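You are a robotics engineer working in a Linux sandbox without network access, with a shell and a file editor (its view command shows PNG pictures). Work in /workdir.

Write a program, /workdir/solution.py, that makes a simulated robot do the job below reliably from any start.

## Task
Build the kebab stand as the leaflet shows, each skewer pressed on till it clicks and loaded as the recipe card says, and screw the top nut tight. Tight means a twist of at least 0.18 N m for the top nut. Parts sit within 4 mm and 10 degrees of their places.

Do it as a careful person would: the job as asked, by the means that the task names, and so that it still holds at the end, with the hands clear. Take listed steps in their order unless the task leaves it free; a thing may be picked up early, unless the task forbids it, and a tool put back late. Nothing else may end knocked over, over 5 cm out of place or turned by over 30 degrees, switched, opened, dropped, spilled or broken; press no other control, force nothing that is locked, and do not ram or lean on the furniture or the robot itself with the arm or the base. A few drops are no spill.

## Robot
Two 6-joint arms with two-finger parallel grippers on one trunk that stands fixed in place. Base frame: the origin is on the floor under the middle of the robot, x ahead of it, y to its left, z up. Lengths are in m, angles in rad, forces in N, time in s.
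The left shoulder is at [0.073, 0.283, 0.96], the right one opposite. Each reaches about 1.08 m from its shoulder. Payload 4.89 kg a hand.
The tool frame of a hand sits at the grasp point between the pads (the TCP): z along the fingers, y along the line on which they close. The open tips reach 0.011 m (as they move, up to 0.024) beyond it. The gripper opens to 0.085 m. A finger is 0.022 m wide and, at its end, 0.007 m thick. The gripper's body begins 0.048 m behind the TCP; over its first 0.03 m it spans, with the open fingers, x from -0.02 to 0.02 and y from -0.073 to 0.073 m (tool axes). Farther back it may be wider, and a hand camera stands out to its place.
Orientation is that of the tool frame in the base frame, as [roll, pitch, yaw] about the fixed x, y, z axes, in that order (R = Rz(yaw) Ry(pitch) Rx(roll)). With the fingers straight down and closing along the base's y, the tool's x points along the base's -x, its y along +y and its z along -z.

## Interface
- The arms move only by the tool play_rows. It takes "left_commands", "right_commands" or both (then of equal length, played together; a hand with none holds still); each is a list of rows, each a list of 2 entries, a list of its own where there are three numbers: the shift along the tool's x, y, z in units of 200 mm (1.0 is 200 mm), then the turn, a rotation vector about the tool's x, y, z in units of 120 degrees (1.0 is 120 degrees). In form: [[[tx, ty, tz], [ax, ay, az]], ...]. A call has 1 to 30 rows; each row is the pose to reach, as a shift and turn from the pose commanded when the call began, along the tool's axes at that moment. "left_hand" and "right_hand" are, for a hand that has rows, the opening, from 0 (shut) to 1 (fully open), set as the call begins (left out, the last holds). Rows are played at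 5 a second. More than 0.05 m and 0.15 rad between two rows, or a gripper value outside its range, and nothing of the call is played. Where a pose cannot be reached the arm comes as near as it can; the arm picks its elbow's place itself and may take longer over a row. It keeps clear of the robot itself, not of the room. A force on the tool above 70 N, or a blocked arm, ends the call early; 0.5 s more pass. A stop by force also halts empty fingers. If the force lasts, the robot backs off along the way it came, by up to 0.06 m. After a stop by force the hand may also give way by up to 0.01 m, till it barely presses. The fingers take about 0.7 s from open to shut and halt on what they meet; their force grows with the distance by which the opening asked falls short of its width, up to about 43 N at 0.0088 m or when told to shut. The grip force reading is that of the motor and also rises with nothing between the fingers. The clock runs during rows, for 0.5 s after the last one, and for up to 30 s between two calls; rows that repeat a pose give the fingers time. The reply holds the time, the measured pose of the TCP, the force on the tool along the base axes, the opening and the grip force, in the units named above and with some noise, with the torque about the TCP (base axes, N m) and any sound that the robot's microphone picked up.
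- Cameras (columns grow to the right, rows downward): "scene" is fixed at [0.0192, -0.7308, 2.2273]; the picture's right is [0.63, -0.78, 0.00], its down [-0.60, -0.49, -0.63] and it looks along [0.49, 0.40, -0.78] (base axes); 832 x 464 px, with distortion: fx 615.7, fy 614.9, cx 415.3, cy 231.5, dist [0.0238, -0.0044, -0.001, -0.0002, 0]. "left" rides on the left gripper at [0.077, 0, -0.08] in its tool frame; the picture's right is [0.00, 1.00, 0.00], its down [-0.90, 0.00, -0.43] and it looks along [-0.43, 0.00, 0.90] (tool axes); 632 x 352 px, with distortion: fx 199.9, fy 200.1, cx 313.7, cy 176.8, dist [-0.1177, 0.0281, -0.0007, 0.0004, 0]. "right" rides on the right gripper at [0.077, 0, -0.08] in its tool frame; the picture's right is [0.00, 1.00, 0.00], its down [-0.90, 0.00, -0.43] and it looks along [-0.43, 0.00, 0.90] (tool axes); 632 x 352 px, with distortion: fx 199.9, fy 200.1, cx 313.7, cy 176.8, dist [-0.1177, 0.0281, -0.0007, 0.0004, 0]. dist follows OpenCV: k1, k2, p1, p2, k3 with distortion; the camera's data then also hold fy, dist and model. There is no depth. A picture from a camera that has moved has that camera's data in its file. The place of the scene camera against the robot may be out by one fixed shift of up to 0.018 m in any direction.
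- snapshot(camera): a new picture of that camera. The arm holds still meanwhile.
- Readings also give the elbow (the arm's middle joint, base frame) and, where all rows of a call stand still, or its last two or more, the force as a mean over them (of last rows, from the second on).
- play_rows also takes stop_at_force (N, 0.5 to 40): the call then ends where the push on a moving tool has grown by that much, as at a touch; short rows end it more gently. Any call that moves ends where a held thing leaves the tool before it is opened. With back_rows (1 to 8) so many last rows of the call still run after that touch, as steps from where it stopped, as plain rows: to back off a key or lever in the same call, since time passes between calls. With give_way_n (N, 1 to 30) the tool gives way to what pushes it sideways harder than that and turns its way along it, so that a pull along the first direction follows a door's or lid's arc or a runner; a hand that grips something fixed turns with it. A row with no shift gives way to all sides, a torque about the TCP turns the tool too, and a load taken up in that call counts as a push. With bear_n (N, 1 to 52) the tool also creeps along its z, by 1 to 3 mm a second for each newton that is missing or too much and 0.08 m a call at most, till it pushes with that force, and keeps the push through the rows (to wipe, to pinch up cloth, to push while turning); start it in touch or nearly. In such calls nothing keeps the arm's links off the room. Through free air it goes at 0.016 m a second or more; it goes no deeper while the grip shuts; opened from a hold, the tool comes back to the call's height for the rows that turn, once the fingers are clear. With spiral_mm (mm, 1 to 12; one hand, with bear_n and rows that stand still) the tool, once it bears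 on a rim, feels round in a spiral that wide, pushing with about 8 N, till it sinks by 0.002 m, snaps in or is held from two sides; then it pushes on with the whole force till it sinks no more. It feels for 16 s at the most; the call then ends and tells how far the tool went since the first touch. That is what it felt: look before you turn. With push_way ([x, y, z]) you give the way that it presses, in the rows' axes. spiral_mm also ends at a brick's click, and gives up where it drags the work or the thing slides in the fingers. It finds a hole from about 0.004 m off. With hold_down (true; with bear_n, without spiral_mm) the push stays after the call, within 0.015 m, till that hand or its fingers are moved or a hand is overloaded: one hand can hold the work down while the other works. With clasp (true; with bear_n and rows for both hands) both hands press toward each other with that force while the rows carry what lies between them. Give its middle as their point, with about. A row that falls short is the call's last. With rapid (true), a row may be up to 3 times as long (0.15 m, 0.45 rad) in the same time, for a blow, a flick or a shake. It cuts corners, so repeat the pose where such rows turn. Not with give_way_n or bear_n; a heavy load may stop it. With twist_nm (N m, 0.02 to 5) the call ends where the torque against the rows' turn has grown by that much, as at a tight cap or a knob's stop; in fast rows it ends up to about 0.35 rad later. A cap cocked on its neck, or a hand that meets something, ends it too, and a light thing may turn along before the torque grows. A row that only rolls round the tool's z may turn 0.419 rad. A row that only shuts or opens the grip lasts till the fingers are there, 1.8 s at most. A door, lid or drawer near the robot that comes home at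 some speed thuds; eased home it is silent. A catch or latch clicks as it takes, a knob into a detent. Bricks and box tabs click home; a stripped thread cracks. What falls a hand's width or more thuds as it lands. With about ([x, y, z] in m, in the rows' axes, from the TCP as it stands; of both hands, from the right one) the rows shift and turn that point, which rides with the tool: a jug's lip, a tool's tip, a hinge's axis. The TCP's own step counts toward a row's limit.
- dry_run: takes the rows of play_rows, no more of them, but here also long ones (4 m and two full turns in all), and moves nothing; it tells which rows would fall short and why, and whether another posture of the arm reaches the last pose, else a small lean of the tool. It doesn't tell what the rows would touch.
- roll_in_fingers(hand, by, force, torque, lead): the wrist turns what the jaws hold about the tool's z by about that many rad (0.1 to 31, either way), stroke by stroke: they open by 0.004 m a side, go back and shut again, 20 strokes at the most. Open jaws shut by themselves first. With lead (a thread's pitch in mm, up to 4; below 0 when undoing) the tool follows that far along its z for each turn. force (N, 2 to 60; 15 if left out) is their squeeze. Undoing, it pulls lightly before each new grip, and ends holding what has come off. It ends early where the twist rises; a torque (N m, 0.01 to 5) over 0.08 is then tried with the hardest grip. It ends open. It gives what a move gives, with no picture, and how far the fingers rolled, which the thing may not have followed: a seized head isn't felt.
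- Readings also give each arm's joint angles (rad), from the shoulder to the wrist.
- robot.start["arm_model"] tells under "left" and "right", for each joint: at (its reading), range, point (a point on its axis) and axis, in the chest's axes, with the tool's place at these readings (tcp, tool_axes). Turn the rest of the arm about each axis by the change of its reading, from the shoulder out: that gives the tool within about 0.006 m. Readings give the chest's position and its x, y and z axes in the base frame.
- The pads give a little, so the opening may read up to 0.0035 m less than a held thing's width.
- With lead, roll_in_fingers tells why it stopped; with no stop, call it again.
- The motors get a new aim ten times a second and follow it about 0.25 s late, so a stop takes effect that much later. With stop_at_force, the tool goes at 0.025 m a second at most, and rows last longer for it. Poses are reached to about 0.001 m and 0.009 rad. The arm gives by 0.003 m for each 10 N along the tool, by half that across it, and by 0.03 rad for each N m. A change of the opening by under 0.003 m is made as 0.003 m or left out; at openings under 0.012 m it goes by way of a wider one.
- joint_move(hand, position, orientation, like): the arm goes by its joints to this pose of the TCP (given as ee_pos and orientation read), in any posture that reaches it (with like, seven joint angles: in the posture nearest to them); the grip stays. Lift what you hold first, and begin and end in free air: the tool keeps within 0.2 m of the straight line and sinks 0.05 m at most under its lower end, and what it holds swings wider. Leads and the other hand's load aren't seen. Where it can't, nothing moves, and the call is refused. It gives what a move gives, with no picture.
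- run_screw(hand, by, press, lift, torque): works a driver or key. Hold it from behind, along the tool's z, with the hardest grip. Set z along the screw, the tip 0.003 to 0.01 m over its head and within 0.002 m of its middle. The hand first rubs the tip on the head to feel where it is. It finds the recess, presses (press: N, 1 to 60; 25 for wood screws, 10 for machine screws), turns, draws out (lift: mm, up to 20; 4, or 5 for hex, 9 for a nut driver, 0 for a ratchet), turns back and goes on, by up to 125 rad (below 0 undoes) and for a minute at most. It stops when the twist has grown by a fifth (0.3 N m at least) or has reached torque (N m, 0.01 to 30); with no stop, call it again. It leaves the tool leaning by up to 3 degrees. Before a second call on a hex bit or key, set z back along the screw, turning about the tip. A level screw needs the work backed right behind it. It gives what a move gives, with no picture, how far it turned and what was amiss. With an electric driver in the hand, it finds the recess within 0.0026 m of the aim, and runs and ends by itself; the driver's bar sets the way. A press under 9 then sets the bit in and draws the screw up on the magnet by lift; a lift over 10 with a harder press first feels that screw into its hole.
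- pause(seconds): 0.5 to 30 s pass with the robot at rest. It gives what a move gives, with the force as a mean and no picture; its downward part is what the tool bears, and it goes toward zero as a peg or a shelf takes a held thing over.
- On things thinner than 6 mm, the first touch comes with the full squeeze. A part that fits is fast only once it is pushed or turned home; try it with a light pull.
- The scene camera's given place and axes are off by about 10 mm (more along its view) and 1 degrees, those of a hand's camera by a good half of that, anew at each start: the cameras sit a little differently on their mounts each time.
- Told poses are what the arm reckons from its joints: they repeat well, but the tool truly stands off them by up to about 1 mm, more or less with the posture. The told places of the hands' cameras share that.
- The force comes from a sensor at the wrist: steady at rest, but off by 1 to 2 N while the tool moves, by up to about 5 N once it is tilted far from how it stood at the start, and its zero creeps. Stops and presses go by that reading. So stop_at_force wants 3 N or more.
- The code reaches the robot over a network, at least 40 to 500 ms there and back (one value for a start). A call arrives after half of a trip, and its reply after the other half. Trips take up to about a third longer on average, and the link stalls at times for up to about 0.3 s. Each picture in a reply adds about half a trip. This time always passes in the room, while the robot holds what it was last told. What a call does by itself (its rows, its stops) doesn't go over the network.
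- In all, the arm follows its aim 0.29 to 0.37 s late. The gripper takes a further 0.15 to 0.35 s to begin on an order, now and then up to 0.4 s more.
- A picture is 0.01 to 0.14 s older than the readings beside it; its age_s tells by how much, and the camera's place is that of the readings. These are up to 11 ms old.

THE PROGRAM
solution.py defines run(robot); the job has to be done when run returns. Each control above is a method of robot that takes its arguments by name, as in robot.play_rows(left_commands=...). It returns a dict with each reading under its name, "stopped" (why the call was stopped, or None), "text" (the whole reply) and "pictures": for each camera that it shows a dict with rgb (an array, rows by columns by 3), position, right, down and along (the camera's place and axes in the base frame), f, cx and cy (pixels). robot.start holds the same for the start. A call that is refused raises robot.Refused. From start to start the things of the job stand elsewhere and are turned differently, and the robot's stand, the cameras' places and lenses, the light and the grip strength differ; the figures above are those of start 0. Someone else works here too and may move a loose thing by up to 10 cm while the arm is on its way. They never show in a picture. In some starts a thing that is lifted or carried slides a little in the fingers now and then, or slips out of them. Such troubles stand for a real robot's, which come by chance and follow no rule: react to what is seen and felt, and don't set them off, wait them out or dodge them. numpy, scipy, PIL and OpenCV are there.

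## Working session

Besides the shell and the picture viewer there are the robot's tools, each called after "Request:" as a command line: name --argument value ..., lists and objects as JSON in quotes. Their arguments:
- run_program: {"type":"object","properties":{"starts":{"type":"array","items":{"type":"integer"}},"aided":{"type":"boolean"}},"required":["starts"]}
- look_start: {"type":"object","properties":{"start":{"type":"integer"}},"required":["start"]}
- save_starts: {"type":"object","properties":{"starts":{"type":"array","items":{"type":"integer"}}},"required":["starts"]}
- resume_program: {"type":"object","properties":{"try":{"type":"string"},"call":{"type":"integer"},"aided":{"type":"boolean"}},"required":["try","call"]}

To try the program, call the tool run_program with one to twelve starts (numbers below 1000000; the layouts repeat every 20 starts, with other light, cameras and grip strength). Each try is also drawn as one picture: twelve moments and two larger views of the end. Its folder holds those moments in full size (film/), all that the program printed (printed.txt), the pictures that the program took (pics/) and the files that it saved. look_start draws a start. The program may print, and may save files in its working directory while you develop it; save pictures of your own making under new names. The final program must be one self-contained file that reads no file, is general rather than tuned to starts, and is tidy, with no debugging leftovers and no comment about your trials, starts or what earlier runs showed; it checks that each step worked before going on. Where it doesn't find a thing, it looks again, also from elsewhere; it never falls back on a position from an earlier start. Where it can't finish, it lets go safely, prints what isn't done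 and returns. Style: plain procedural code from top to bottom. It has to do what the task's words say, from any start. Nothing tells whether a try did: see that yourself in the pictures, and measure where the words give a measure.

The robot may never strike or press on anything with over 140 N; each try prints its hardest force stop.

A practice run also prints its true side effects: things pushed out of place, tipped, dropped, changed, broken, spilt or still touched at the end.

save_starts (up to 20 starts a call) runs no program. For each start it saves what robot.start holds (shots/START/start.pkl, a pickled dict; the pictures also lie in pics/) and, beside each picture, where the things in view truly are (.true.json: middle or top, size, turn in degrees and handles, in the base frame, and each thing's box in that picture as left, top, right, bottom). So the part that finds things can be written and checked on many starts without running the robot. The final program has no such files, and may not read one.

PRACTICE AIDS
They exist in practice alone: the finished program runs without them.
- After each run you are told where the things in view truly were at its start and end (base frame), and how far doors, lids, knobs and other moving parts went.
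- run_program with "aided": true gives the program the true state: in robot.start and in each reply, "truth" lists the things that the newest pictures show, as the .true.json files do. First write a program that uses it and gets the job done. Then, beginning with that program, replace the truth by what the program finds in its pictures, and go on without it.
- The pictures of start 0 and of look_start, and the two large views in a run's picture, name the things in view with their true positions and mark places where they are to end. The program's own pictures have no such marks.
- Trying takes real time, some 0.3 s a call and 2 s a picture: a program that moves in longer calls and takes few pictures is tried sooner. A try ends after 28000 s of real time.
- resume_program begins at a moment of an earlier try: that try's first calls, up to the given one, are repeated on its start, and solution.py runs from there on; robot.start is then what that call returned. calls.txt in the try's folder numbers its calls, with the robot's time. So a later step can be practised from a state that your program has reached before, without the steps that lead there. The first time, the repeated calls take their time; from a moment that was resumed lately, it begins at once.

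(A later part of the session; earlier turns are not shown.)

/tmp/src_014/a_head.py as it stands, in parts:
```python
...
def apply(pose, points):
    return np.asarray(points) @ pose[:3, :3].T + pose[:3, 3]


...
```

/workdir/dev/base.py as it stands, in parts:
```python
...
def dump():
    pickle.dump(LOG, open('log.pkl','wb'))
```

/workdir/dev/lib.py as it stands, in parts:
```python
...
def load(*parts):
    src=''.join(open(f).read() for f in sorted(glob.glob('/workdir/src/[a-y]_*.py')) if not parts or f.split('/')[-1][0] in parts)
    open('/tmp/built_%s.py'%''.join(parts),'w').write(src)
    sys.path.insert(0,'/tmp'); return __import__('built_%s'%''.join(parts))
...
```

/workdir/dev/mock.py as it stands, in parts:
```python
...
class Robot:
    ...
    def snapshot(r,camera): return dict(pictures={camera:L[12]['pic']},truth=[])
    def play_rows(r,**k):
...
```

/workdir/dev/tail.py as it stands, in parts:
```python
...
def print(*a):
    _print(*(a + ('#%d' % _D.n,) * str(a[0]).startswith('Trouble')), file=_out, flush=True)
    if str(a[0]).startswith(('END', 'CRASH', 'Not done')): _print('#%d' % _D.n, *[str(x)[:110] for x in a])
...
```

```bash
cd /workdir; ls -t dev | head -30; ls runs | tail -30; for f in $(ls -t dev/*.py | head -3); do echo "## $f"; head -40 $f | cut -c1-200; done 2>/dev/null | grep -v "^$" | head -90
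```

```text
tail.py
mock.py
vv.py
v6.py
p3.py
p2.py
p1.py
v5.py
v4.py
v3.py
v2.py
shp.py
n1.py
v1.py
lib.py
d6.py
d5.py
d4.py
d3.py
d2.py
d1.py
data.py
e8.py
e7.py
e6.py
e5.py
helpers.py
c4.py
e4.py
e3.py
012_start15
012_start16
012_start17
012_start18
012_start19
013_start0
013_start10
013_start15
013_start4
014_start0
014_start10
014_start15
014_start4
015_start10
016_start10
017_start10
018_start10
019_start10
020_start0
020_start1
020_start10
020_start15
020_start2
020_start3
020_start4
020_start5
020_start6
020_start7
020_start8
020_start9
## dev/tail.py
# ======================================================================= DEV ONLY
import pickle as _pk, time as _tm, functools as _ft
np.set_printoptions(suppress=True, precision=4, linewidth=220)
_D = SimpleNamespace(n=0, truth={}, views=0, t0=_tm.time(), last=None, ctx='', lastview=None)
_KIND = {'kebab': 'stand', 'butter': 'cup', 'three-armed': 'holder', 'upright': 'skewer'}
def _kind(t):
    n = t['name'].split()[0]; return _KIND.get(n, n)
class _Proxy:
    def __init__(s, robot): s.robot = robot; s.start = robot.start; s.Refused = robot.Refused
    def __getattr__(s, name):
        def call(**kw):
            import sys; who = sys._getframe(2).f_code.co_name
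            _D.n += 1
            r = getattr(s.robot, name)(**kw)
            if name == 'snapshot': _D.last = r
            else:
                h = 'left' if 'left_commands' in kw else 'right'
                ex = {k: (np.round(v, 3) if k != 'push_way' else '') for k, v in kw.items() if not k.endswith('commands')}
                if ex or r['stopped'] or r.get('heard') or who == 'wait':
                    print('  #%d t%.0f %s' % (_D.n, r['clock'], h[0]), ' '.join('%s=%s' % (k.split('_')[-1 if k.endswith('hand') else 0], v) for k, v in ex.items()), np.array(r[h + '_ee_pos']), 'F', r
                          ('STOP ' + r['stopped'].split(':', 1)[-1][:38]) if r['stopped'] else '', r.get('heard') or '')
            return r
        return call
def _true_base(t):
    k = _kind(t); c = np.array(t['centre']); a = np.radians(t['yaw'])
    if k == 'stand': c -= 0.0295 * heading(a)
    if k == 'holder': c -= 0.013 * heading(a + np.pi / 2); a += np.pi / 2
    return c, a
def _err(kind, pose):
    tr = [t for t in (_D.last or {}).get('truth', []) if _kind(t) == kind]
    if not tr: return 'no truth'
    mid = apply(pose, [0, 0, SIZE[kind][1] / 2]); t = min(tr, key=lambda t: np.linalg.norm(_true_base(t)[0] - mid)); c, a = _true_base(t)
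    return 'err %s%s tilt %s' % (((mid - c) * 1000).round(1), ' yaw %.1f' % np.degrees(wrap(yaw_of(pose) - a, 2 * np.pi / 3)) if kind in ('stand', 'holder') else '', t['tilt'])
def _state():
    return {k: v for k, v in vars(job).items() if k not in ('robot', 'reply')}
_look = look
def look(hand):
    import sys
## dev/mock.py
"""kinematic stand-in for the robot: finds plain coding errors only"""
import sys,os,pickle,numpy as np
from scipy.spatial.transform import Rotation as R
os.makedirs('/tmp/mock',exist_ok=True); os.chdir('/tmp/mock'); sys.path.insert(0,'/workdir'); import solution as S
s=int(sys.argv[1]); st=pickle.load(open('/workdir/shots/%d/start.pkl'%s,'rb'))
sys.path.insert(0,'/workdir/dev'); L=pickle.load(open('/workdir/runs/%s_start%d/log.pkl'%('011' if s<10 else '012',s),'rb'))
class Robot:
    Refused=Exception
    def __init__(r): r.start=st; r.r=dict(st); r.yaw={'left':0,'right':0}; r.turned=0
    def snapshot(r,camera): return dict(pictures={camera:L[12]['pic']},truth=[])
    def play_rows(r,**k):
        h='left' if 'left_commands' in k else 'right'; rows=np.array(k[h+'_commands']); d=dict(r.r); d['stopped']=None; d['heard']=None
        assert len(rows)<=30,len(rows)
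        P=np.r_[[np.zeros(3)],rows[:,0]*0.2]; Q=R.from_rotvec(np.r_[[np.zeros(3)],rows[:,1]*np.radians(120)])
        assert np.linalg.norm(np.diff(P,axis=0),axis=1).max()<0.05 and (Q[:-1].inv()*Q[1:]).magnitude().max()<0.15,'row too long'
        R0=R.from_euler('xyz',d[h+'_orientation']); p=d[h+'_ee_pos']+R0.apply(P[-1])
        for q in Q[1:]:
            M=(R0*q).as_matrix(); r.yaw[h]+=S.wrap(np.arctan2(-M[0,1],M[1,1])-r.yaw[h])
        J=S.job
        if 'stop_at_force' in k and J.held and J.held.kind not in S.FOODS:
            seat={'skewer':0.751,'holder':0.86,'cup':0.878,'nut':0.9065}[J.held.kind]; z=S.held_pose(h)[2,3]+p[2]-d[h+'_ee_pos'][2]
            if z<seat: p[2]+=seat-z; d['stopped']='stopped: the force'
        if 'twist_nm' in k:
            r.turned+=1
            if r.turned>10 and r.turned!=12: d['stopped']='stopped: twist'
        if 'bear_n' in k: d['heard']='snap'
        if h+'_hand' in k:
            w=k[h+'_hand']*0.085; k2=sys._getframe(5).f_locals if sys._getframe(5).f_code.co_name=='close_on' else {}
            d[h+'_gripper_width']=k2.get('width',w) if w<k2.get('width',0) else w; d[h+'_gripper_force']=10
        d[h+'_ee_pos']=p.round(4); d[h+'_orientation']=(R0*Q[-1]).as_euler('xyz'); d[h+'_joint angles']=[0]*6+[S.SIDE[h]*r.yaw[h]]; d['clock']+=0.2*len(rows)+0.7
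        r.r=d; return d
def stock(views):
    J=S.job; J.things,J.signs,J.board,J.table=pickle.load(open('/tmp/world%d.pkl'%s,'rb'))
    for t in J.things: t.placed=t.kind=='stand'
    J.stand=[t for t in J.things if t.placed][0]
S.take_stock=stock; S.calibrate=lambda *a:None; S._measure=lambda k,p,*a,**kw:(p,1.0)
S.read_recipe=lambda v:[['corn','onion','courgette','tomato'],['onion','courgette','tomato','corn'],['courgette','tomato','corn','onion']]
for name in getattr(S,'MOCK_OFF',()): setattr(S,name,lambda *a,**k:None)
S.run(Robot()); os.system('rm -f /tmp/mock/*.pk; tail -%s /tmp/mock/log.txt | cut -c1-150'%(sys.argv[2] if len(sys.argv)>2 else 12))
## dev/vv.py
import sys,pickle,glob,numpy as np
from mont import mont
# usage: vv.py run n1,n2,... [scale cols crop]
run=sys.argv[1]; ns=[int(x) for x in sys.argv[2].split(',')]
scale=float(sys.argv[3]) if len(sys.argv)>3 else 1.0; cols=int(sys.argv[4]) if len(sys.argv)>4 else 2
crop=[int(x) for x in sys.argv[5].split(',')] if len(sys.argv)>5 else None
have=sorted(int(f[-7:-3]) for f in glob.glob('/workdir/runs/%s/v*.pk'%run))
ims=[];lab=[]
for n in ns:
    n=min(have,key=lambda h:abs(h-n)); d=pickle.load(open('/workdir/runs/%s/v%04d.pk'%(run,n),'rb')); im=d['pic']['rgb']
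```

```bash
cd /workdir/runs; grep -B12 -A3 "not got the onion" 020_start4/log.txt | cut -c1-170; for r in 015 016 017 018 019; do echo "## $r"; cat ${r}_*/log.txt 2>/dev/null | cut -c1-150 | awk '{ $1=$1; print }' | sed -E 's/\[[^]]*\] F \[[^]]*\] Tz [^ ]+//' | head -42 | tr '\n' ';' | cut -c1-2200; echo; done
```

```text
  #164 t320 l stop=4 [ 0.7002 -0.037   0.8449] F [0.1, -0.3, 0.4] Tz 0.01 w 0.0475 11.4  
  #165 t321 l hand=0.729 [ 0.7001 -0.0371  0.8451] F [0.0, -0.3, 0.7] Tz 0.02 w 0.0623 0.1  
#167 real 383 FIT_ON ('onion', 1)
#167 real 388 TAKE onion [0.784 0.489 0.74 ] left tilt 0 yaw 110 -> 110 stand rel 0.820 cost 0.8
  #172 t348 l hand=0.694 [0.7839 0.4891 0.8209] F [0.1, -0.5, 0.0] Tz 0.0 w 0.0598 0.1  
  #173 measure onion q0.97 moved [ 0.4 -0.   0. ] 0.0 err [-0.7  0.3  0.5] tilt 0
  #175 t353 l stop=4 [0.7834 0.4899 0.766 ] F [0.4, -0.2, 0.1] Tz 0.01 w 0.0598 0.0  
  #177 t356 l hand=0.635 [0.7849 0.4885 0.7661] F [0.2, -0.1, 0.2] Tz 0.01 w 0.0544 0.1  
  #178 t357 l hand=0.576 [0.7849 0.4885 0.7661] F [0.0, 0.0, 0.2] Tz 0.01 w 0.0497 0.1  
  #179 t358 l hand=0.533 [0.7849 0.4885 0.7661] F [0.5, -0.1, 0.4] Tz 0.01 w 0.0457 0.1  
  #180 t359 l hand=0.471 [0.7849 0.4885 0.7661] F [0.2, -0.3, 0.1] Tz 0.01 w 0.0403 0.0  
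  #181 t360 l  [0.7849 0.4885 0.7661] F [0.2, 0.1, 0.2] Tz 0.0 w 0.0403 0.1  
Trouble: the fingers have not got the onion. #181
#181 real 418 BACK_OFF 
  #182 t362 l hand=0.639 [0.7849 0.4885 0.7661] F [0.2, -0.1, 0.1] Tz 0.01 w 0.0544 0.0  
#183 real 422 SURVEY 
## 015

## 016
0 from 0.054 ask 0.038 off 0.5 dt 2.3 38.0/0.0! 38.0/0.1 38.0/0.1 Fz 0.5;1 from 0.044 ask 0.038 off -0.9 dt 1.4 38.0/0.1 38.0/0.2 38.0/0.0 Fz 0.4;2 from 0.054 ask 0.038 off -1.8 dt 1.6 38.0/0.1 38.0/0.0 38.0/0.0 Fz 0.5;3 from 0.044 ask 0.038 off -1.9 dt 1.5 38.0/0.1 38.0/0.0 38.0/0.1 Fz 0.1;4 from 0.054 ask 0.038 off 1.3 dt 1.6 38.0/0.1 38.0/0.0 38.0/0.2 Fz -0.1;5 from 0.044 ask 0.038 off 1.7 dt 1.6 38.0/0.0 38.0/0.1 38.0/0.0 Fz 0.2;6 from 0.054 ask 0.038 off 0.4 dt 1.4 38.0/0.0 38.0/0.0 38.0/0.1 Fz 0.1;7 from 0.044 ask 0.038 off 0.9 dt 1.6 38.0/0.1 38.0/0.0 38.0/0.0 Fz 0.4;8 from 0.054 ask 0.038 off 0.2 dt 1.5 38.0/0.0 38.0/0.0 38.0/0.0 Fz 0.2;9 from 0.044 ask 0.038 off 1.7 dt 1.5 38.0/0.1 38.0/0.1 38.0/0.1 Fz 0.5;10 from 0.054 ask 0.038 off 1.3 dt 1.6 38.0/0.1 38.0/0.0 38.0/0.0 Fz 0.3;11 from 0.044 ask 0.038 off -2.0 dt 1.4 38.0/0.0 38.0/0.1 38.0/0.0 Fz 0.2;12 from 0.054 ask 0.038 off 1.4 dt 1.5 38.0/0.0 38.0/0.0 38.0/0.1 Fz -0.1;13 from 0.044 ask 0.038 off -1.9 dt 1.6 38.0/0.0 38.0/0.1 38.0/0.1 Fz 0.2;14 from 0.054 ask 0.038 off 0.9 dt 1.6 38.0/0.1 38.0/0.1 38.0/0.2 Fz 0.1;15 from 0.044 ask 0.038 off -1.3 dt 1.5 38.0/0.1 38.0/0.1 38.0/0.1 Fz 0.1;16 from 0.054 ask 0.038 off 1.5 dt 1.6 38.0/0.0 38.0/0.0 38.0/0.1 Fz 0.1;17 from 0.044 ask 0.038 off 0.2 dt 1.5 38.0/0.0 38.0/0.1 38.0/0.0 Fz 0.2;18 from 0.054 ask 0.038 off -0.8 dt 1.6 38.4/0.1 38.4/0.1 38.4/0.1 Fz 0.2;19 from 0.044 ask 0.038 off -0.3 dt 1.5 38.4/0.1 38.4/0.2 38.4/0.1 Fz 0.0;20 from 0.054 ask 0.037 off -1.9 dt 1.6 37.2/0.0 37.2/0.0 37.2/0.0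 Fz 0.5;21 from 0.044 ask 0.037 off -1.5 dt 1.5 37.2/0.1 37.2/0.0 37.2/0.1 Fz 0.2;22 from 0.054 ask 0.037 off 0.7 dt 1.7 37.2/0.0 37.2/0.1 37.2/0.0 Fz 0.1;23 from 0.044 ask 0.037 off 0.6 dt 1.5 37.2/0.0 37.2/0.1 37.2/0.0 Fz 0.0;24 from 0.054 ask 0.037 off 0.5 dt 1.6 37.2/0.2 37.2/0.1 37.2/0.0 Fz 0.1;25 from 0.044 ask 0.037 off -0.5 dt 1.4 37.2/0.0 37.2/0.0 37.2/0.0 Fz 0.2;26 from 0.054 ask 0.037 off 2.0 dt 1.7 37.2/0.2 37.2/0.1 37.2/0.0 Fz 0.1;27 from 0.044 ask 0.037 off 1.9 dt 1.6 37.2/0.0 37.2/0.0 37.2/0.0 Fz 0.0;28 from 0.054 ask 0.037 off 0.7 dt 1.6 37.2/0.1 37.2/0.0 37.2/0.1 Fz -0.1;29 from 0.044 ask 0.037 off 0.6 dt 1.6 37.2/0.1 37.2/0.1 37.2/0.2 Fz -0.1;30 f

## 017
air 1.7:37.2/0.2 1.6:54.4/0.0;air 1.5:37.2/0.1 1.6:54.4/0.1;air 1.6:37.2/0.0 1.5:54.4/0.0;air 1.6:37.2/0.1 1.6:54.4/0.2;0 close 2.6:46.8/0.0! 38.0/2.3 Fz 0.5 open 1.6:54.0/0.0;1 close 1.6:38.0/2.3 38.0/3.2 Fz 0.9 open 1.6:54.0/0.0;2 close 1.5:38.0/2.9 38.0/2.9 Fz 1.0 open 1.6:53.6/0.0;3 close 1.5:38.0/2.7 38.0/3.4 Fz 0.9 open 1.6:53.6/0.1;4 close 1.5:38.0/3.1 38.0/3.2 Fz 1.1 open 1.6:53.6/0.1;5 close 1.5:38.0/2.7 38.0/3.6 Fz 0.4 open 1.6:53.6/0.1;6 close 1.6:38.0/3.4 38.0/2.8 Fz 1.3 open 1.5:53.6/0.0;7 close 1.5:38.0/3.0 38.0/2.9 Fz 0.8 open 1.6:54.8/0.1;8 close 1.5:37.6/3.0 37.6/2.9 Fz 0.9 open 1.6:54.4/0.1;9 close 1.6:37.6/3.4 37.6/3.0 Fz 0.5 open 1.6:54.4/0.1;10 close 1.7:37.2/3.7 37.2/4.3 Fz 1.3 open 1.8:54.0/0.0;11 close 1.6:38.0/2.1 38.0/2.3 Fz 0.7 open 1.6:53.6/0.1;12 close 1.6:37.6/2.8 37.6/2.7 Fz 0.7 open 1.6:54.4/0.0;13 close 1.6:37.6/3.1 37.6/2.7 Fz 0.7 open 1.5:54.4/0.1;14 close 1.8:37.2/4.2 37.2/4.5 Fz 1.0 open 1.6:54.0/0.0;15 close 1.6:37.6/2.5 38.0/2.4 Fz 0.5 open 1.5:53.6/0.0;16 close 1.6:37.6/2.8 37.6/3.2 Fz 0.4 open 1.6:54.4/0.0;17 close 1.7:37.2/4.4 37.2/4.4 Fz 0.3 open 1.8:54.0/0.1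;18 close 1.5:37.6/2.3 38.0/2.0 Fz 0.8 open 1.8:53.6/0.1;19 close 1.5:37.6/2.0 37.6/3.3 Fz 0.6 open 1.6:54.4/0.1;20 close 1.7:37.2/4.3 37.2/4.9 Fz 0.8 open 1.6:54.0/0.1;21 close 1.6:38.0/1.9 38.0/2.3 Fz 0.7 open 1.6:53.6/0.0;22 close 1.6:37.6/2.5 37.6/3.3 Fz 0.3 open 1.5:54.4/0.0;23 close 1.9:37.2/4.3 37.2/4.0 Fz 0.9 open 1.5:54.0/0.1;24 close 1.6:38.0/1.9 38.0/2.4 Fz 0.5 open 1.6:53.6/0.0;25 close 1.6:37.6/2.6 37.6/2.5 Fz 0.6 open 1.8:54.4/0.0;26 close 1.7:37.2/3.6 37.2/4.2 Fz 0.5 open 1.6:54.0/0.1;27 close 1.6:38.0/2.2 38.0/2.1 Fz 0.9 open 1.6:53.6/0.1;28 close 1.6:37.6/2.4 37.6/2.8 Fz 0.6 open 1.6:54.4/0.0;29 close 1.7:37.2/3.4 37.2/3.7 Fz 0.6 open 1.6:54.0/0.0;30 close 2.0:38.0/2.7 38.0/2.4 Fz 0.5 open 1.5:53.6/0.1;31 close 1.6:37.6/2.9 37.6/2.7 Fz 0.8 open 1.6:54.4/0.1;32 close 1.8:37.2/4.0 37.2/4.0 Fz 0.5 open 1.5:54.0/0.1;33 close 1.8:38.0/2.9 38.0/2.4 Fz 0.5 open 1.5:53.6/0.0;34 close 1.5:37.6/2.2 37.6/2.7 Fz 0.5 open 1.5:54.4/0.0;35 close 1.8:37.2/4.3 37.2/3.7 Fz 0.6 open 1.6:54.0/0.0;36 close 1.8:38.0/2.0 38.0/2.4 Fz 0.5 open 1.5:53.6/0.0;37 close 1.6:37.6

## 018

## 019
```

```bash
cd /workdir/runs; grep -h -B5 "slipped out" 020_start*/log.txt 014_start*/log.txt | cut -c1-170 | grep -v measure; cat 018*/printed.txt 019*/printed.txt 015*/printed.txt | cut -c1-400 | head -40
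```

```text
  #473 t1000 r  [0.634  0.0293 0.7651] F [0.2, -0.5, 0.5] Tz -0.01 w 0.0472 16.1  
  #476 held corn in take: err [-1.   0.4  0.4] tilt 0
  #477 t1005 r  [0.6963 0.0194 0.9152] F [0.2, -0.7, 0.1] Tz -0.02 w 0.0432 0.0 STOP  the held thing left the tool; the com 
  #478 t1007 r  [0.6963 0.0194 0.9152] F [0.2, -0.1, 0.1] Tz -0.03 w 0.0432 0.1  
Trouble: the corn slipped out of the right hand. #478
--
  #235 t491 l  [0.7824 0.5768 0.7665] F [0.2, -0.2, 1.6] Tz 0.01 w 0.0432 7.5  
  #238 held onion in take: err [-0.4  0.2  0. ] tilt 0
  #239 t495 l  [0.7756 0.4913 0.838 ] F [0.3, 0.0, 0.1] Tz 0.0 w 0.0403 0.2 STOP  the held thing left the tool; the com 
  #240 t497 l  [0.7757 0.4914 0.8382] F [-0.2, -0.4, 0.0] Tz -0.01 w 0.0403 0.0  
Trouble: the onion slipped out of the left hand. #240
--
  #546 t1097 l  [0.5734 0.2138 0.7747] F [-0.3, 0.1, 1.3] Tz 0.01 w 0.0428 9.3  
  #549 held onion in take: err [0.8 1.3 0.3] tilt 0
  #550 t1101 l  [0.6695 0.0885 0.9156] F [-0.2, -0.4, -0.5] Tz 0.0 w 0.0396 0.1 STOP  the held thing left the tool; the com thud
  #551 t1103 l  [0.6695 0.0886 0.9157] F [-0.6, 0.0, -0.4] Tz 0.0 w 0.0396 0.1  
Trouble: the onion slipped out of the left hand. #551
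--
  #431 held tomato in take: err [2.6 1.5 0.3] tilt 0
  #434 held tomato in thread: err [2.1 1.7 0.2] tilt 0
  #437 t845 r stop=4 [ 0.7908 -0.1213  0.8947] F [2.9, -0.8, 1.3] Tz 0.01 w 0.0376 5.8  
  #438 t846 r stop=4 [ 0.7903 -0.1218  0.8762] F [0.0, -1.0, -0.3] Tz 0.0 w 0.0268 0.0 STOP  the force on the tool changed by as m 
Trouble: the tomato slipped out of the right hand. #438
--
  #339 t782 l stop=4 [0.9821 0.3703 0.778 ] F [-1.2, 0.9, 2.4] Tz 0.02 w 0.0547 0.2  
  #340 t784 l hand=0.447 [0.9819 0.3703 0.7779] F [-1.2, 1.1, 2.7] Tz 0.02 w 0.0394 5.5  
  #343 held courgette in take: err [ 0.6  0.2 -0. ] tilt 0
  #344 t791 l  [ 0.8085 -0.0807  0.9043] F [-1.2, 0.7, 2.1] Tz 0.0 w 0.0381 0.1 STOP  the held thing left the tool; the com thud
Trouble: the courgette slipped out of the left hand.
--
  #495 t1150 l stop=4 [1.0112 0.2453 0.7784] F [-2.0, 0.9, 2.2] Tz 0.02 w 0.0551 0.0  
  #497 t1153 l hand=0.435 [1.0106 0.2451 0.7774] F [-2.1, 1.0, 2.4] Tz 0.03 w 0.0384 3.2  
  #500 held tomato in take: err [ 0.1 -0.6  0.4] tilt 0
  #501 t1160 l  [ 0.8249 -0.0937  0.8996] F [-1.6, 0.9, 2.2] Tz 0.01 w 0.0371 0.0 STOP  the held thing left the tool; the com thud
Trouble: the tomato slipped out of the left hand.
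--
  #592 t1382 l stop=4 [0.9891 0.1224 0.7778] F [-1.5, 1.8, 2.1] Tz -0.07 w 0.0541 0.1  
  #593 t1384 l hand=0.435 [0.9891 0.1224 0.7782] F [-1.4, 1.7, 2.9] Tz -0.07 w 0.0381 3.6  
  #596 held tomato in take: err [ 0.8 -1.2  0.2] tilt 1
  #597 t1390 l  [ 0.7208 -0.2152  0.9131] F [-1.3, 1.7, 1.6] Tz -0.06 w 0.0371 0.1 STOP  the held thing left the tool; the com thud
Trouble: the tomato slipped out of the left hand.
--
  #181 t391 l stop=4 [0.8676 0.345  0.7752] F [0.7, -0.3, 0.2] Tz 0.0 w 0.0552 0.1  
  #183 t394 l hand=0.447 [0.8669 0.3458 0.7766] F [0.6, 0.0, 0.3] Tz -0.01 w 0.0392 13.1  
  #185 t396 l  [0.8666 0.3457 0.7947] F [0.2, 0.1, -0.2] Tz -0.03 w 0.0396 3.4 STOP  the held thing left the tool; the com 
Trouble: the courgette slipped out of the left hand.
--
#291 real 619 TAKE tomato [0.883 0.496 0.74 ] left tilt 0 yaw 70 -> 70 stand rel 0.820 cost 1.3
  #294 t653 l hand=0.635 [0.8819 0.4964 0.8235] F [-0.2, 0.0, 0.2] Tz 0.0 w 0.0552 0.1  
  #297 t659 l stop=4 [0.8828 0.4957 0.7681] F [-0.2, 0.3, 1.0] Tz 0.0 w 0.0552 0.1  
  #298 t661 l hand=0.435 [0.8828 0.4957 0.7685] F [0.0, 0.4, 0.7] Tz -0.01 w 0.0436 1.5 STOP  the held thing left the tool; the com 
Trouble: the thing slipped out of the left hand.
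--
  #147 t293 l stop=4 [0.706  0.4908 0.7678] F [-0.3, -0.1, 0.4] Tz 0.0 w 0.0623 0.1  
  #148 t294 l hand=0.529 [0.706  0.4909 0.7678] F [-0.3, 0.2, 0.5] Tz 0.0 w 0.0475 6.3  
  #150 t296 l  [0.7055 0.4906 0.8231] F [0.2, -0.2, -0.6] Tz -0.01 w 0.0454 0.2 STOP  the held thing left the tool; the com 
Trouble: the corn slipped out of the left hand.
--
  #201 t422 l stop=4 [0.7051 0.4909 0.7678] F [0.5, 0.0, 0.7] Tz 0.02 w 0.0623 0.1  
  #202 t424 l hand=0.529 [0.705  0.4909 0.7677] F [0.3, 0.0, 0.3] Tz 0.01 w 0.0475 6.7  
  #204 t426 l  [0.7048 0.4905 0.8231] F [0.0, -0.2, -0.5] Tz -0.02 w 0.0454 0.0 STOP  the held thing left the tool; the com 
Trouble: the corn slipped out of the left hand.
--
  #253 t545 l stop=4 [0.7064 0.4903 0.7683] F [0.0, 0.0, 0.3] Tz 0.02 w 0.0623 0.0  
  #254 t546 l hand=0.529 [0.7064 0.4903 0.7682] F [0.2, -0.1, 0.4] Tz 0.01 w 0.0472 6.2  
  #256 t548 l  [0.7059 0.4902 0.8231] F [0.4, 0.1, -0.7] Tz -0.03 w 0.0454 0.0 STOP  the held thing left the tool; the com 
Trouble: the corn slipped out of the left hand.
--
  #572 t1194 r stop=4 [ 0.8087 -0.2064  0.77  ] F [-0.5, -0.7, -0.4] Tz 0.02 w 0.0382 0.1  
  #573 t1195 r hand=0.0 [ 0.8086 -0.2064  0.7701] F [-0.5, -0.8, -0.4] Tz 0.03 w 0.0241 37.0  
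  #576 held holder in take: err [-0.5  0.1  0.3] yaw -0.5 tilt 0
  #577 t1199 r  [ 0.7661 -0.1591  0.8918] F [-0.7, -0.7, -2.0] Tz -0.01 w 0.0 28.7 STOP  the held thing left the tool; the com 
Trouble: the holder slipped out of the right hand.
order t669.1 46.8/0.4!
after t674.3 36.8/0.0
order t685.5 38.0/3.7
after t690.7 38.0/3.1
order t702.2 36.8/0.0
after t707.5 36.8/0.1
order t718.7 38.0/3.7
after t723.8 38.0/3.2
ask 0.0462 1.6s 46.4/0.0 46.4/0.2 46.4/0.0 Fz 0.9
ask 0.0431 1.8s 43.2/0.1 43.2/0.1 43.2/0.0 Fz 1.0
ask 0.04 1.7s 40.4/0.0 40.4/0.1 40.4/0.2 Fz 1.0
ask 0.0369 1.8s 37.6/4.2 37.6/3.9 37.6/4.6 Fz 1.5
ask 0.054 1.5s 54.4/0.1 54.4/0.0 54.4/0.0 Fz 1.0
ask 0.037 1.8s 37.6/4.5 37.6/4.4 37.6/4.3 Fz 1.4
ask 0.054 2.0s 54.4/0.0 54.4/0.1 54.4/0.1 Fz 1.0
ask 0.037 1.8s 37.6/4.3 37.6/4.6 37.6/4.7 Fz 1.4
ask 0.0339 1.5s 36.0/8.6 36.0/8.6 36.0/9.0 Fz 4.1
ask 0.054 1.6s 53.6/0.1 53.6/0.1 53.6/0.0 Fz 0.8
ask 0.037 2.0s 37.6/2.9 37.6/2.1 37.6/2.2 Fz 1.2
close t660.8 [0.8827, 0.4956, 0.7684] [0.0, 0.4, 0.7] 0.0436 1.7 stopped in row 1 (left hand): the held thing left the tool; the commanded pose is now the measured one None
clock: 660.8
left_ee_pos: [0.8827, 0.4956, 0.7684]
left_orientation: [3.14, 0.002, -1.922]
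left_wrist_force: [0.0, 0.4, 0.7]
left_mean force: [-0.07, 0.36, 1.03]
left_ft_torque: [-0.05, -0.01, -0.01]
left_gripper_width: 0.0436
left_gripper_force: 1.7
left_joint angles: [-0.253, 1.023, 0.0, 0.998, 2.021, 1.574, 0.967]
left_elbow: [0.4128, 0.504, 1.1811]
right_ee_pos: [0.501, -0.5001, 1.0497]
right_orientation: [3.142, -0.003, 3.141]
right_wrist_force: [-0.1, -0.2, 0.0]
right_mean force: [-0.11, -0.26, 0.17]
right_ft_torque: [0.0, 0.01, -0.02]
right_gripper_width: 0.0852
right_gripper_force: 0.1
right_joint angles: [-0.482, -0.126, 0.0, 1.927, 1.799, 1.573, -0.482]
right_elbow: [0.016, -0.3891
p t662.2 [0.8826, 0.4958, 0.7687] [0.1, 0.6, 1.4] 0.038 2.8 None None
```

```bash
cd /workdir; cp solution.py /tmp/sol_020.py; cat > solution.py <<'E'
def run(robot):
    def show(tag, r):
        print(tag, 't%.2f' % r.get('clock', -1), r.get('left_gripper_width'), r.get('left_gripper_force'), r.get('left_ee_pos'), r.get('left_wrist_force'), (r.get('stopped') or '')[:60], [ (t['centre'], t['size'], t['tilt']) for t in r.get('truth', []) if 'tomato' in t['name'] and abs(t['centre'][1] - 0.496) < 0.03])
    show('start', robot.start)
    show('order', robot.play_rows(left_commands=[[[0.003, 0, 0], [0, 0, 0]]], left_hand=0.037 / 0.085))
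    for i in range(12):
        show('snap', robot.snapshot(camera='left'))
E
```

```text
(no output)
```

Request:
resume_program --try "014_start10" --call 297 --aided true

```text
start 10: the program ran to its end; ended at 668 s after 13 calls; force stops 0; side effects: kebab tomato1 is still touched; picture: runs/021_start10/film.png
truly, at the start (base frame, m): kebab stand middle [0.79, -0.05, 0.826], turned -90.0 degrees; corn wheel middle [0.669, 0.131, 0.761], turned 28.0 degrees; onion round middle [0.929, 0.049, 0.748], turned 144.0 degrees; courgette round middle [0.969, 0.274, 0.749], turned -19.0 degrees; tomato chunk middle [0.883, 0.496, 0.751], turned 77.0 degrees; courgette round middle [0.868, 0.345, 0.757], turned -114.0 degrees; tomato chunk middle [0.82, 0.183, 0.759], turned 13.0 degrees; corn wheel middle [0.634, 0.029, 0.753], turned 21.0 degrees; onion round middle [0.742, 0.28, 0.756], turned 89.0 degrees; onion round middle [0.693, 0.398, 0.753], turned 10.0 degrees; courgette round middle [0.801, 0.111, 0.755], turned 19.0 degrees; tomato chunk middle [0.804, 0.433, 0.751], turned -27.0 degrees; corn wheel middle [0.664, 0.253, 0.761], turned -164.0 degrees; three-armed holder middle [0.852, -0.359, 0.749], turned -25.0 degrees; butter cup middle [0.779, -0.531, 0.751], turned -178.0 degrees; upright skewer middle [0.692, -0.215, 0.811], turned -85.0 degrees
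truly, at the end (base frame, m): kebab stand middle [0.789, -0.05, 0.826], turned -89.0 degrees; corn wheel middle [0.669, 0.131, 0.761], turned 28.0 degrees; onion round middle [0.762, 0.024, 0.803], turned 145.0 degrees; courgette round middle [0.84, -0.019, 0.795], turned -19.0 degrees; tomato chunk middle [0.883, 0.496, 0.751], turned 78.0 degrees; courgette round middle [0.764, -0.066, 0.778], turned -116.0 degrees; tomato chunk middle [0.82, 0.183, 0.759], turned 13.0 degrees; corn wheel middle [0.634, 0.029, 0.753], turned 21.0 degrees; onion round middle [0.84, -0.019, 0.777], turned 94.0 degrees; courgette round middle [0.801, 0.111, 0.755], turned 19.0 degrees; tomato chunk middle [0.804, 0.433, 0.751], turned -27.0 degrees; corn wheel middle [0.763, 0.024, 0.781], turned -162.0 degrees; three-armed holder middle [0.852, -0.359, 0.749], turned -25.0 degrees; butter cup middle [0.779, -0.531, 0.751], turned -178.0 degrees; upright skewer middle [0.763, -0.066, 0.816], turned -84.0 degrees; upright skewer middle [0.841, -0.02, 0.816], turned -105.0 degrees
start t658.60 0.0552 0.0 [0.8827, 0.4956, 0.768] [-0.2, 0.3, 1.0]  [([0.883, 0.496, 0.751], [0.04, 0.04, 0.022], 0)]
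order t660.80 0.0436 1.7 [0.8827, 0.4956, 0.7684] [0.0, 0.4, 0.7] stopped in row 1 (left hand): the held thing left the tool;  [([0.883, 0.496, 0.751], [0.04, 0.04, 0.022], 0)]
snap t-1.00 None None None None  [([0.883, 0.496, 0.751], [0.04, 0.04, 0.022], 0)]
snap t-1.00 None None None None  [([0.883, 0.496, 0.751], [0.04, 0.04, 0.022], 0)]
snap t-1.00 None None None None  [([0.883, 0.496, 0.751], [0.04, 0.04, 0.022], 0)]
snap t-1.00 None None None None  [([0.883, 0.496, 0.751], [0.04, 0.04, 0.022], 0)]
snap t-1.00 None None None None  [([0.883, 0.496, 0.751], [0.04, 0.04, 0.022], 0)]
snap t-1.00 None None None None  [([0.883, 0.496, 0.751], [0.04, 0.04, 0.022], 0)]
snap t-1.00 None None None None  [([0.883, 0.496, 0.751], [0.04, 0.04, 0.022], 0)]
snap t-1.00 None None None None  [([0.883, 0.496, 0.751], [0.04, 0.04, 0.022], 0)]
snap t-1.00 None None None None  [([0.883, 0.496, 0.751], [0.04, 0.04, 0.022], 0)]
snap t-1.00 None None None None  [([0.883, 0.496, 0.751], [0.04, 0.04, 0.022], 0)]
snap t-1.00 None None None None  [([0.883, 0.496, 0.751], [0.04, 0.04, 0.022], 0)]
snap t-1.00 None None None None  [([0.883, 0.496, 0.751], [0.04, 0.04, 0.022], 0)]
```

```bash
cd /workdir; cat > solution.py <<'E'
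import numpy as np, pickle
def run(robot):
    def show(tag, r):
        print(tag, 't%.2f' % r.get('clock', -1), r.get('left_gripper_width'), r.get('left_gripper_force'), r.get('left_ee_pos'), r.get('left_wrist_force'), (r.get('stopped') or '')[:60])
    show('start', robot.start)
    show('order', robot.play_rows(left_commands=[[[0.0, 0, 0], [0, 0, 0.02]]], left_hand=0.037 / 0.085))
    P = []
    for i in range(16):
        r = robot.snapshot(camera='left'); P.append(r['pictures']['left']['rgb'])
        if i in (0, 15): print(r['text'][:300].replace('\n', ' | '), list(r))
    pickle.dump(P, open('p.pk', 'wb'))
    show('end', robot.pause(seconds=0.5))
E
```

```text
(no output)
```

Request:
resume_program --try "014_start10" --call 297

```text
start 10: the program ran to its end; ended at 671 s after 18 calls; force stops 0; side effects: kebab tomato1 broken; picture: runs/022_start10/film.png
truly, at the start (base frame, m): kebab stand middle [0.79, -0.05, 0.826], turned -90.0 degrees; corn wheel middle [0.669, 0.131, 0.761], turned 28.0 degrees; onion round middle [0.929, 0.049, 0.748], turned 144.0 degrees; courgette round middle [0.969, 0.274, 0.749], turned -19.0 degrees; tomato chunk middle [0.883, 0.496, 0.751], turned 77.0 degrees; courgette round middle [0.868, 0.345, 0.757], turned -114.0 degrees; tomato chunk middle [0.82, 0.183, 0.759], turned 13.0 degrees; corn wheel middle [0.634, 0.029, 0.753], turned 21.0 degrees; onion round middle [0.742, 0.28, 0.756], turned 89.0 degrees; onion round middle [0.693, 0.398, 0.753], turned 10.0 degrees; courgette round middle [0.801, 0.111, 0.755], turned 19.0 degrees; tomato chunk middle [0.804, 0.433, 0.751], turned -27.0 degrees; corn wheel middle [0.664, 0.253, 0.761], turned -164.0 degrees; three-armed holder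 middle [0.852, -0.359, 0.749], turned -25.0 degrees; butter cup middle [0.779, -0.531, 0.751], turned -178.0 degrees; upright skewer middle [0.692, -0.215, 0.811], turned -85.0 degrees
truly, at the end (base frame, m): kebab stand middle [0.789, -0.05, 0.826], turned -89.0 degrees; corn wheel middle [0.669, 0.131, 0.761], turned 28.0 degrees; onion round middle [0.762, 0.024, 0.803], turned 145.0 degrees; courgette round middle [0.84, -0.019, 0.795], turned -19.0 degrees; tomato chunk middle [0.883, 0.496, 0.751], turned 78.0 degrees; courgette round middle [0.764, -0.066, 0.778], turned -116.0 degrees; tomato chunk middle [0.82, 0.183, 0.759], turned 13.0 degrees; corn wheel middle [0.634, 0.029, 0.753], turned 21.0 degrees; onion round middle [0.84, -0.019, 0.777], turned 94.0 degrees; courgette round middle [0.801, 0.111, 0.755], turned 19.0 degrees; tomato chunk middle [0.804, 0.433, 0.751], turned -27.0 degrees; corn wheel middle [0.763, 0.024, 0.781], turned -162.0 degrees; three-armed holder middle [0.852, -0.359, 0.749], turned -25.0 degrees; butter cup middle [0.779, -0.531, 0.751], turned -178.0 degrees; upright skewer middle [0.763, -0.066, 0.816], turned -84.0 degrees; upright skewer middle [0.841, -0.02, 0.816], turned -105.0 degrees
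start t658.60 0.0552 0.0 [0.8827, 0.4956, 0.768] [-0.2, 0.3, 1.0] 
order t660.30 0.0332 19.2 [0.8829, 0.4959, 0.7687] [-0.1, 0.1, 0.8] 
taken ['stopped', 'text', 'taken', 'pictures']
taken ['stopped', 'text', 'taken', 'pictures']
end t671.20 0.0372 0.1 [0.8827, 0.4956, 0.768] [-0.2, 0.3, 0.7]
```

```bash
cd /workdir/runs/022_start10; cut -c1-400 printed.txt; tail -19 calls.txt | cut -c1-60; python3 -c "
import pickle,numpy as np,cv2
P=pickle.load(open('p.pk','rb'))
c=[np.ascontiguousarray(p[170:300,230:400]) for p in P]
m=np.vstack([np.hstack(c[i*4:i*4+4]) for i in range(4)])
if m.max()<=1.01: m=m*255
cv2.imwrite('/tmp/z.png',cv2.resize(m.astype(np.uint8),None,fx=1.6,fy=1.6)[...,::-1])"
```

```text
start t658.60 0.0552 0.0 [0.8827, 0.4956, 0.768] [-0.2, 0.3, 1.0] 
order t660.30 0.0332 19.2 [0.8829, 0.4959, 0.7687] [-0.1, 0.1, 0.8] 
taken ['stopped', 'text', 'taken', 'pictures']
taken ['stopped', 'text', 'taken', 'pictures']
end t671.20 0.0372 0.1 [0.8827, 0.4956, 0.768] [-0.2, 0.3, 0.7] 
297 658.6 s play_rows
298 660.3 s play_rows
299 660.7 s snapshot
300 661.3 s snapshot
301 661.9 s snapshot
302 662.5 s snapshot
303 663.0 s snapshot
304 663.6 s snapshot
305 664.2 s snapshot
306 664.8 s snapshot
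307 665.3 s snapshot
308 666.0 s snapshot
309 666.5 s snapshot
310 667.1 s snapshot
311 667.7 s snapshot
312 668.4 s snapshot
313 669.0 s snapshot
314 669.6 s snapshot
315 671.2 s pause
```

View /tmp/z.png

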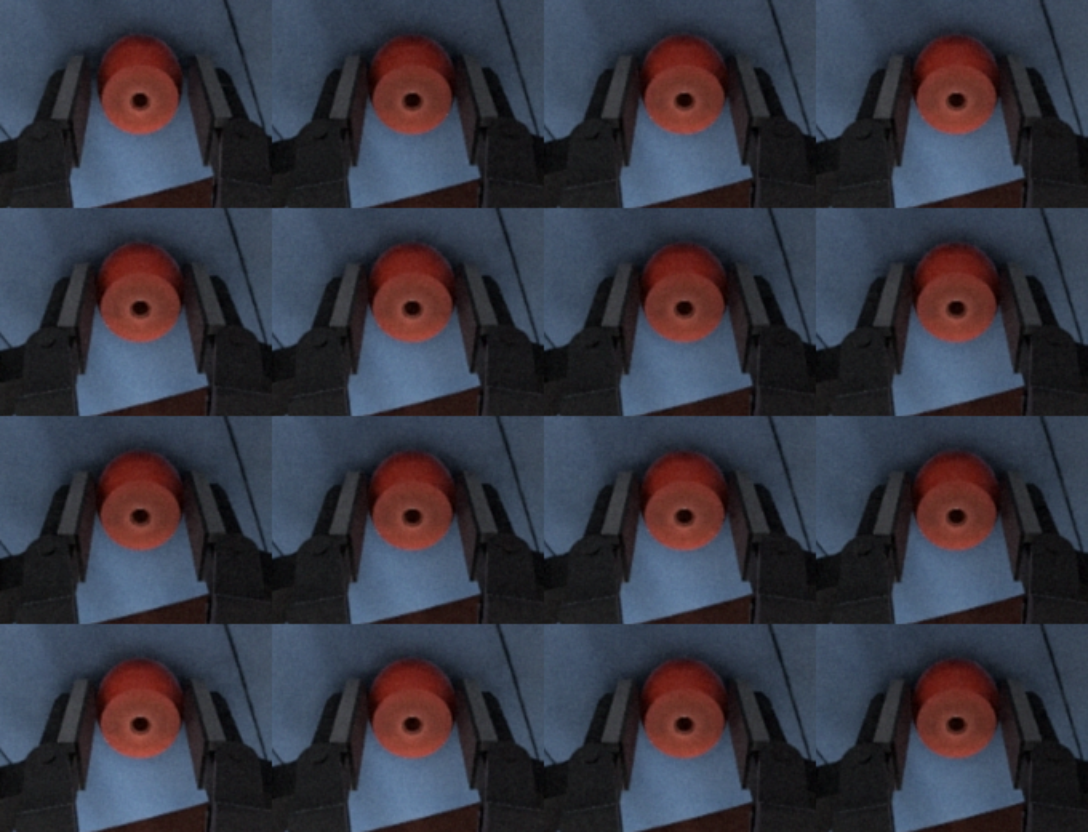

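```bash
cd /workdir; cat > solution.py <<'E'
import numpy as np
from scipy.spatial.transform import Rotation as R
def run(robot):
    S = dict(r=robot.start)
    Z = [[0, 0, 0], [0, 0, 0]]
    def call(rows, w=None):
        k = {} if w is None else dict(left_hand=w / 85)
        t = S['r']['clock']; r = S['r'] = robot.play_rows(left_commands=rows, **k)
        return '%.1f/%.1f%s' % (r['left_gripper_width'] * 1000, r['left_gripper_force'], '!' * bool(r['stopped'])), r['clock'] - t
    def go(d):
        r = S['r']; l = R.from_euler('xyz', r['left_orientation']).inv().apply(d); n = 3 + int(np.linalg.norm(d) / 0.015)
        call([[(l * min(i / n, 1) / 0.2).tolist(), [0, 0, 0]] for i in range(1, n + 3)])
    def trial(frm, ask):
        call([Z], frm); a, dt = call([Z], ask); b, _ = call([Z] * 3)
        return '%s>%s %.1fs %s %s' % (frm, ask, dt, a, b)
    for w in (46.2, 43.1, 40): call([Z], w); call([Z] * 3)
    print('tomato')
    for ask in (37, 36.5, 36, 35.5, 35, 34.5, 34):
        print(' | '.join(trial(f, ask) for f in (40.3, 44, 40.3, 54)))
    call([Z], 56); p = np.array(S['r']['left_ee_pos'])
    go([0, 0, 0.07]); go([0.969 - p[0], 0.274 - p[1], 0]); go([0, 0, -0.071])
    print('courgette')
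    for ask in (40, 39.5, 39, 38.5, 38, 37.5, 37, 36.5, 36, 35):
        print(' | '.join(trial(f, ask) for f in (44, 54, 44, 54)))
    call([Z], 56)
E
```

```text
(no output)
```

Request:
resume_program --try "014_start10" --call 297

```text
start 10: the program ran to its end; ended at 1004 s after 215 calls; force stops 0; side effects: kebab tomato1 broken; picture: runs/023_start10/film.png
truly, at the start (base frame, m): kebab stand middle [0.79, -0.05, 0.826], turned -90.0 degrees; corn wheel middle [0.669, 0.131, 0.761], turned 28.0 degrees; onion round middle [0.929, 0.049, 0.748], turned 144.0 degrees; courgette round middle [0.969, 0.274, 0.749], turned -19.0 degrees; tomato chunk middle [0.883, 0.496, 0.751], turned 77.0 degrees; courgette round middle [0.868, 0.345, 0.757], turned -114.0 degrees; tomato chunk middle [0.82, 0.183, 0.759], turned 13.0 degrees; corn wheel middle [0.634, 0.029, 0.753], turned 21.0 degrees; onion round middle [0.742, 0.28, 0.756], turned 89.0 degrees; onion round middle [0.693, 0.398, 0.753], turned 10.0 degrees; courgette round middle [0.801, 0.111, 0.755], turned 19.0 degrees; tomato chunk middle [0.804, 0.433, 0.751], turned -27.0 degrees; corn wheel middle [0.664, 0.253, 0.761], turned -164.0 degrees; three-armed holder middle [0.852, -0.359, 0.749], turned -25.0 degrees; butter cup middle [0.779, -0.531, 0.751], turned -178.0 degrees; upright skewer middle [0.692, -0.215, 0.811], turned -85.0 degrees
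truly, at the end (base frame, m): kebab stand middle [0.789, -0.05, 0.826], turned -89.0 degrees; corn wheel middle [0.669, 0.131, 0.761], turned 28.0 degrees; onion round middle [0.762, 0.024, 0.803], turned 145.0 degrees; courgette round middle [0.84, -0.019, 0.795], turned -19.0 degrees; tomato chunk middle [0.883, 0.496, 0.751], turned 79.0 degrees; courgette round middle [0.764, -0.066, 0.778], turned -116.0 degrees; tomato chunk middle [0.82, 0.183, 0.759], turned 13.0 degrees; corn wheel middle [0.634, 0.029, 0.753], turned 21.0 degrees; onion round middle [0.84, -0.019, 0.777], turned 94.0 degrees; courgette round middle [0.801, 0.111, 0.755], turned 19.0 degrees; tomato chunk middle [0.804, 0.433, 0.751], turned -27.0 degrees; corn wheel middle [0.763, 0.024, 0.781], turned -162.0 degrees; three-armed holder middle [0.852, -0.359, 0.749], turned -25.0 degrees; butter cup middle [0.779, -0.531, 0.751], turned -178.0 degrees; upright skewer middle [0.763, -0.066, 0.816], turned -84.0 degrees; upright skewer middle [0.841, -0.02, 0.816], turned -105.0 degrees
tomato
40.3>37 1.8s 44.0/0.1 37.2/0.2! | 44>37 1.6s 37.2/0.0 37.2/0.1 | 40.3>37 1.8s 37.2/0.0 37.2/0.0 | 54>37 1.5s 37.2/0.0 37.2/0.1
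40.3>36.5 1.8s 36.4/0.1 36.4/0.2 | 44>36.5 1.6s 36.4/0.1 36.4/0.0 | 40.3>36.5 1.7s 36.4/0.1 36.4/0.0 | 54>36.5 1.6s 36.4/0.1 36.4/0.0
40.3>36 1.3s 36.4/0.0 36.4/0.0 | 44>36 1.4s 36.4/0.1 36.4/0.0 | 40.3>36 1.4s 36.4/0.1 36.4/0.0 | 54>36 1.8s 36.4/0.0 36.4/0.0
40.3>35.5 1.4s 35.6/0.6 35.6/0.3 | 44>35.5 1.4s 35.6/0.1 35.6/0.3 | 40.3>35.5 1.6s 35.6/0.1 35.6/0.0 | 54>35.5 1.7s 35.6/0.1 35.6/0.0
40.3>35 1.5s 35.6/0.0 35.6/0.1 | 44>35 1.6s 35.6/0.1 35.6/0.0 | 40.3>35 1.6s 35.6/0.0 35.6/0.0 | 54>35 1.6s 35.6/0.1 35.6/0.0
40.3>34.5 1.6s 34.8/1.5 34.8/0.9 | 44>34.5 1.6s 35.2/1.0 35.2/1.5 | 40.3>34.5 1.5s 34.8/1.2 34.8/1.2 | 54>34.5 1.7s 35.2/1.4 35.2/1.8
40.3>34 1.7s 34.4/1.6 34.4/0.7 | 44>34 2.4s 34.4/0.0! 34.4/0.1 | 40.3>34 1.5s 34.4/0.1 34.4/0.1 | 54>34 1.6s 34.4/0.1 34.4/0.0
courgette
44>40 1.6s 40.4/0.1 40.4/0.1 | 54>40 1.6s 40.4/0.1 40.4/0.0 | 44>40 1.7s 40.4/0.0 40.4/0.1 | 54>40 1.6s 40.4/0.1 40.4/0.1
44>39.5 1.5s 39.2/0.0 39.2/0.1 | 54>39.5 1.5s 39.2/0.0 39.2/0.0 | 44>39.5 1.8s 39.2/0.2 39.2/0.2 | 54>39.5 1.6s 39.2/0.1 39.2/0.0
44>39 1.6s 39.2/0.1 39.2/0.1 | 54>39 1.6s 39.2/0.1 39.2/0.0 | 44>39 1.6s 39.2/0.0 39.2/0.1 | 54>39 1.5s 39.2/0.2 39.2/0.1
44>38.5 1.6s 38.4/0.2 38.4/0.0 | 54>38.5 1.5s 38.4/0.1 38.4/0.1 | 44>38.5 1.5s 38.4/0.0 38.4/0.1 | 54>38.5 1.6s 38.4/0.0 38.4/0.1
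44>38 1.4s 38.4/0.1 38.4/0.1 | 54>38 1.6s 38.4/0.1 38.4/0.1 | 44>38 1.6s 38.4/0.0 38.4/0.0 | 54>38 1.6s 38.4/0.2 38.4/0.1
44>37.5 1.6s 37.2/0.0 37.2/0.1 | 54>37.5 1.6s 37.2/0.1 37.2/0.1 | 44>37.5 1.6s 37.2/0.1 37.2/0.0 | 54>37.5 1.8s 37.2/0.1 37.2/0.0
44>37 1.6s 37.2/0.0 37.2/0.1 | 54>37 1.6s 37.2/0.1 37.2/0.0 | 44>37 1.6s 37.2/0.1 37.2/0.1 | 54>37 1.6s 37.2/0.1 37.2/0.1
44>36.5 1.6s 36.4/0.0 36.4/0.0 | 54>36.5 1.7s 36.4/0.1 36.4/0.1 | 44>36.5 1.6s 36.4/0.0 36.4/0.0 | 54>36.5 1.6s 36.4/0.0 36.4/0.1
44>36 1.6s 36.4/0.0 36.4/0.1 | 54>36 1.6s 36.4/0.1 36.4/0.1 | 44>36 1.6s 36.4/0.0 36.4/0.1 | 54>36 1.8s 36.4/0.0 36.4/0.1
44>35 1.6s 35.2/0.0 35.2/0.0 | 54>35 1.8s 35.2/0.0 35.2/0.1 | 44>35 1.6s 35.2/0.2 35.2/0.1 | 54>35 1.5s 35.2/0.1 35.2/0.1
```

```bash
cd /workdir; cat > dev/gx.py <<'E'
import numpy as np
from scipy.spatial.transform import Rotation as R
S = {}
Z = [[0, 0, 0], [0, 0, 0]]
def call(rows, w=None):
    k = {} if w is None else dict(left_hand=w / 85)
    t = S['r']['clock']; r = S['r'] = S['robot'].play_rows(left_commands=rows, **k)
    return '%.1f/%.1f%s' % (r['left_gripper_width'] * 1000, r['left_gripper_force'], '!' * bool(r['stopped']))
def go(d):
    r = S['r']; l = R.from_euler('xyz', r['left_orientation']).inv().apply(d); n = 3 + int(np.linalg.norm(d) / 0.015)
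    call([[(l * min(i / n, 1) / 0.2).tolist(), [0, 0, 0]] for i in range(1, n + 3)])
def goto(x, y, z):
    call([Z], 56); p = np.array(S['r']['left_ee_pos'])
    go([0, 0, 0.06]); go([x - p[0], y - p[1], 0]); go(np.array([x, y, z]) - S['r']['left_ee_pos'])
def trial(frm, ask, hold=3):
    call([Z], frm); a = call([Z], ask); b = call([Z] * hold)
    return '%s>%s %s %s' % (frm, ask, a, b)
def run(robot):
    S.update(robot=robot, r=robot.start)
    main()
E
cat dev/gx.py > solution.py; cat >> solution.py <<'E'
def main():
    print('tomato1')
    for ask in (34, 34, 33.5, 33, 32.5, 32, 31.5, 31, 30.5, 30):
        print(' | '.join(trial(f, ask, 30) for f in (44, 54)))
    goto(0.804, 0.433, 0.767)
    print('tomato2')
    for i in range(10):
        print(' | '.join(trial(f, 34) for f in (44, 54, 40.3, 44)))
    call([Z], 56)
E
```

```text
(no output)
```

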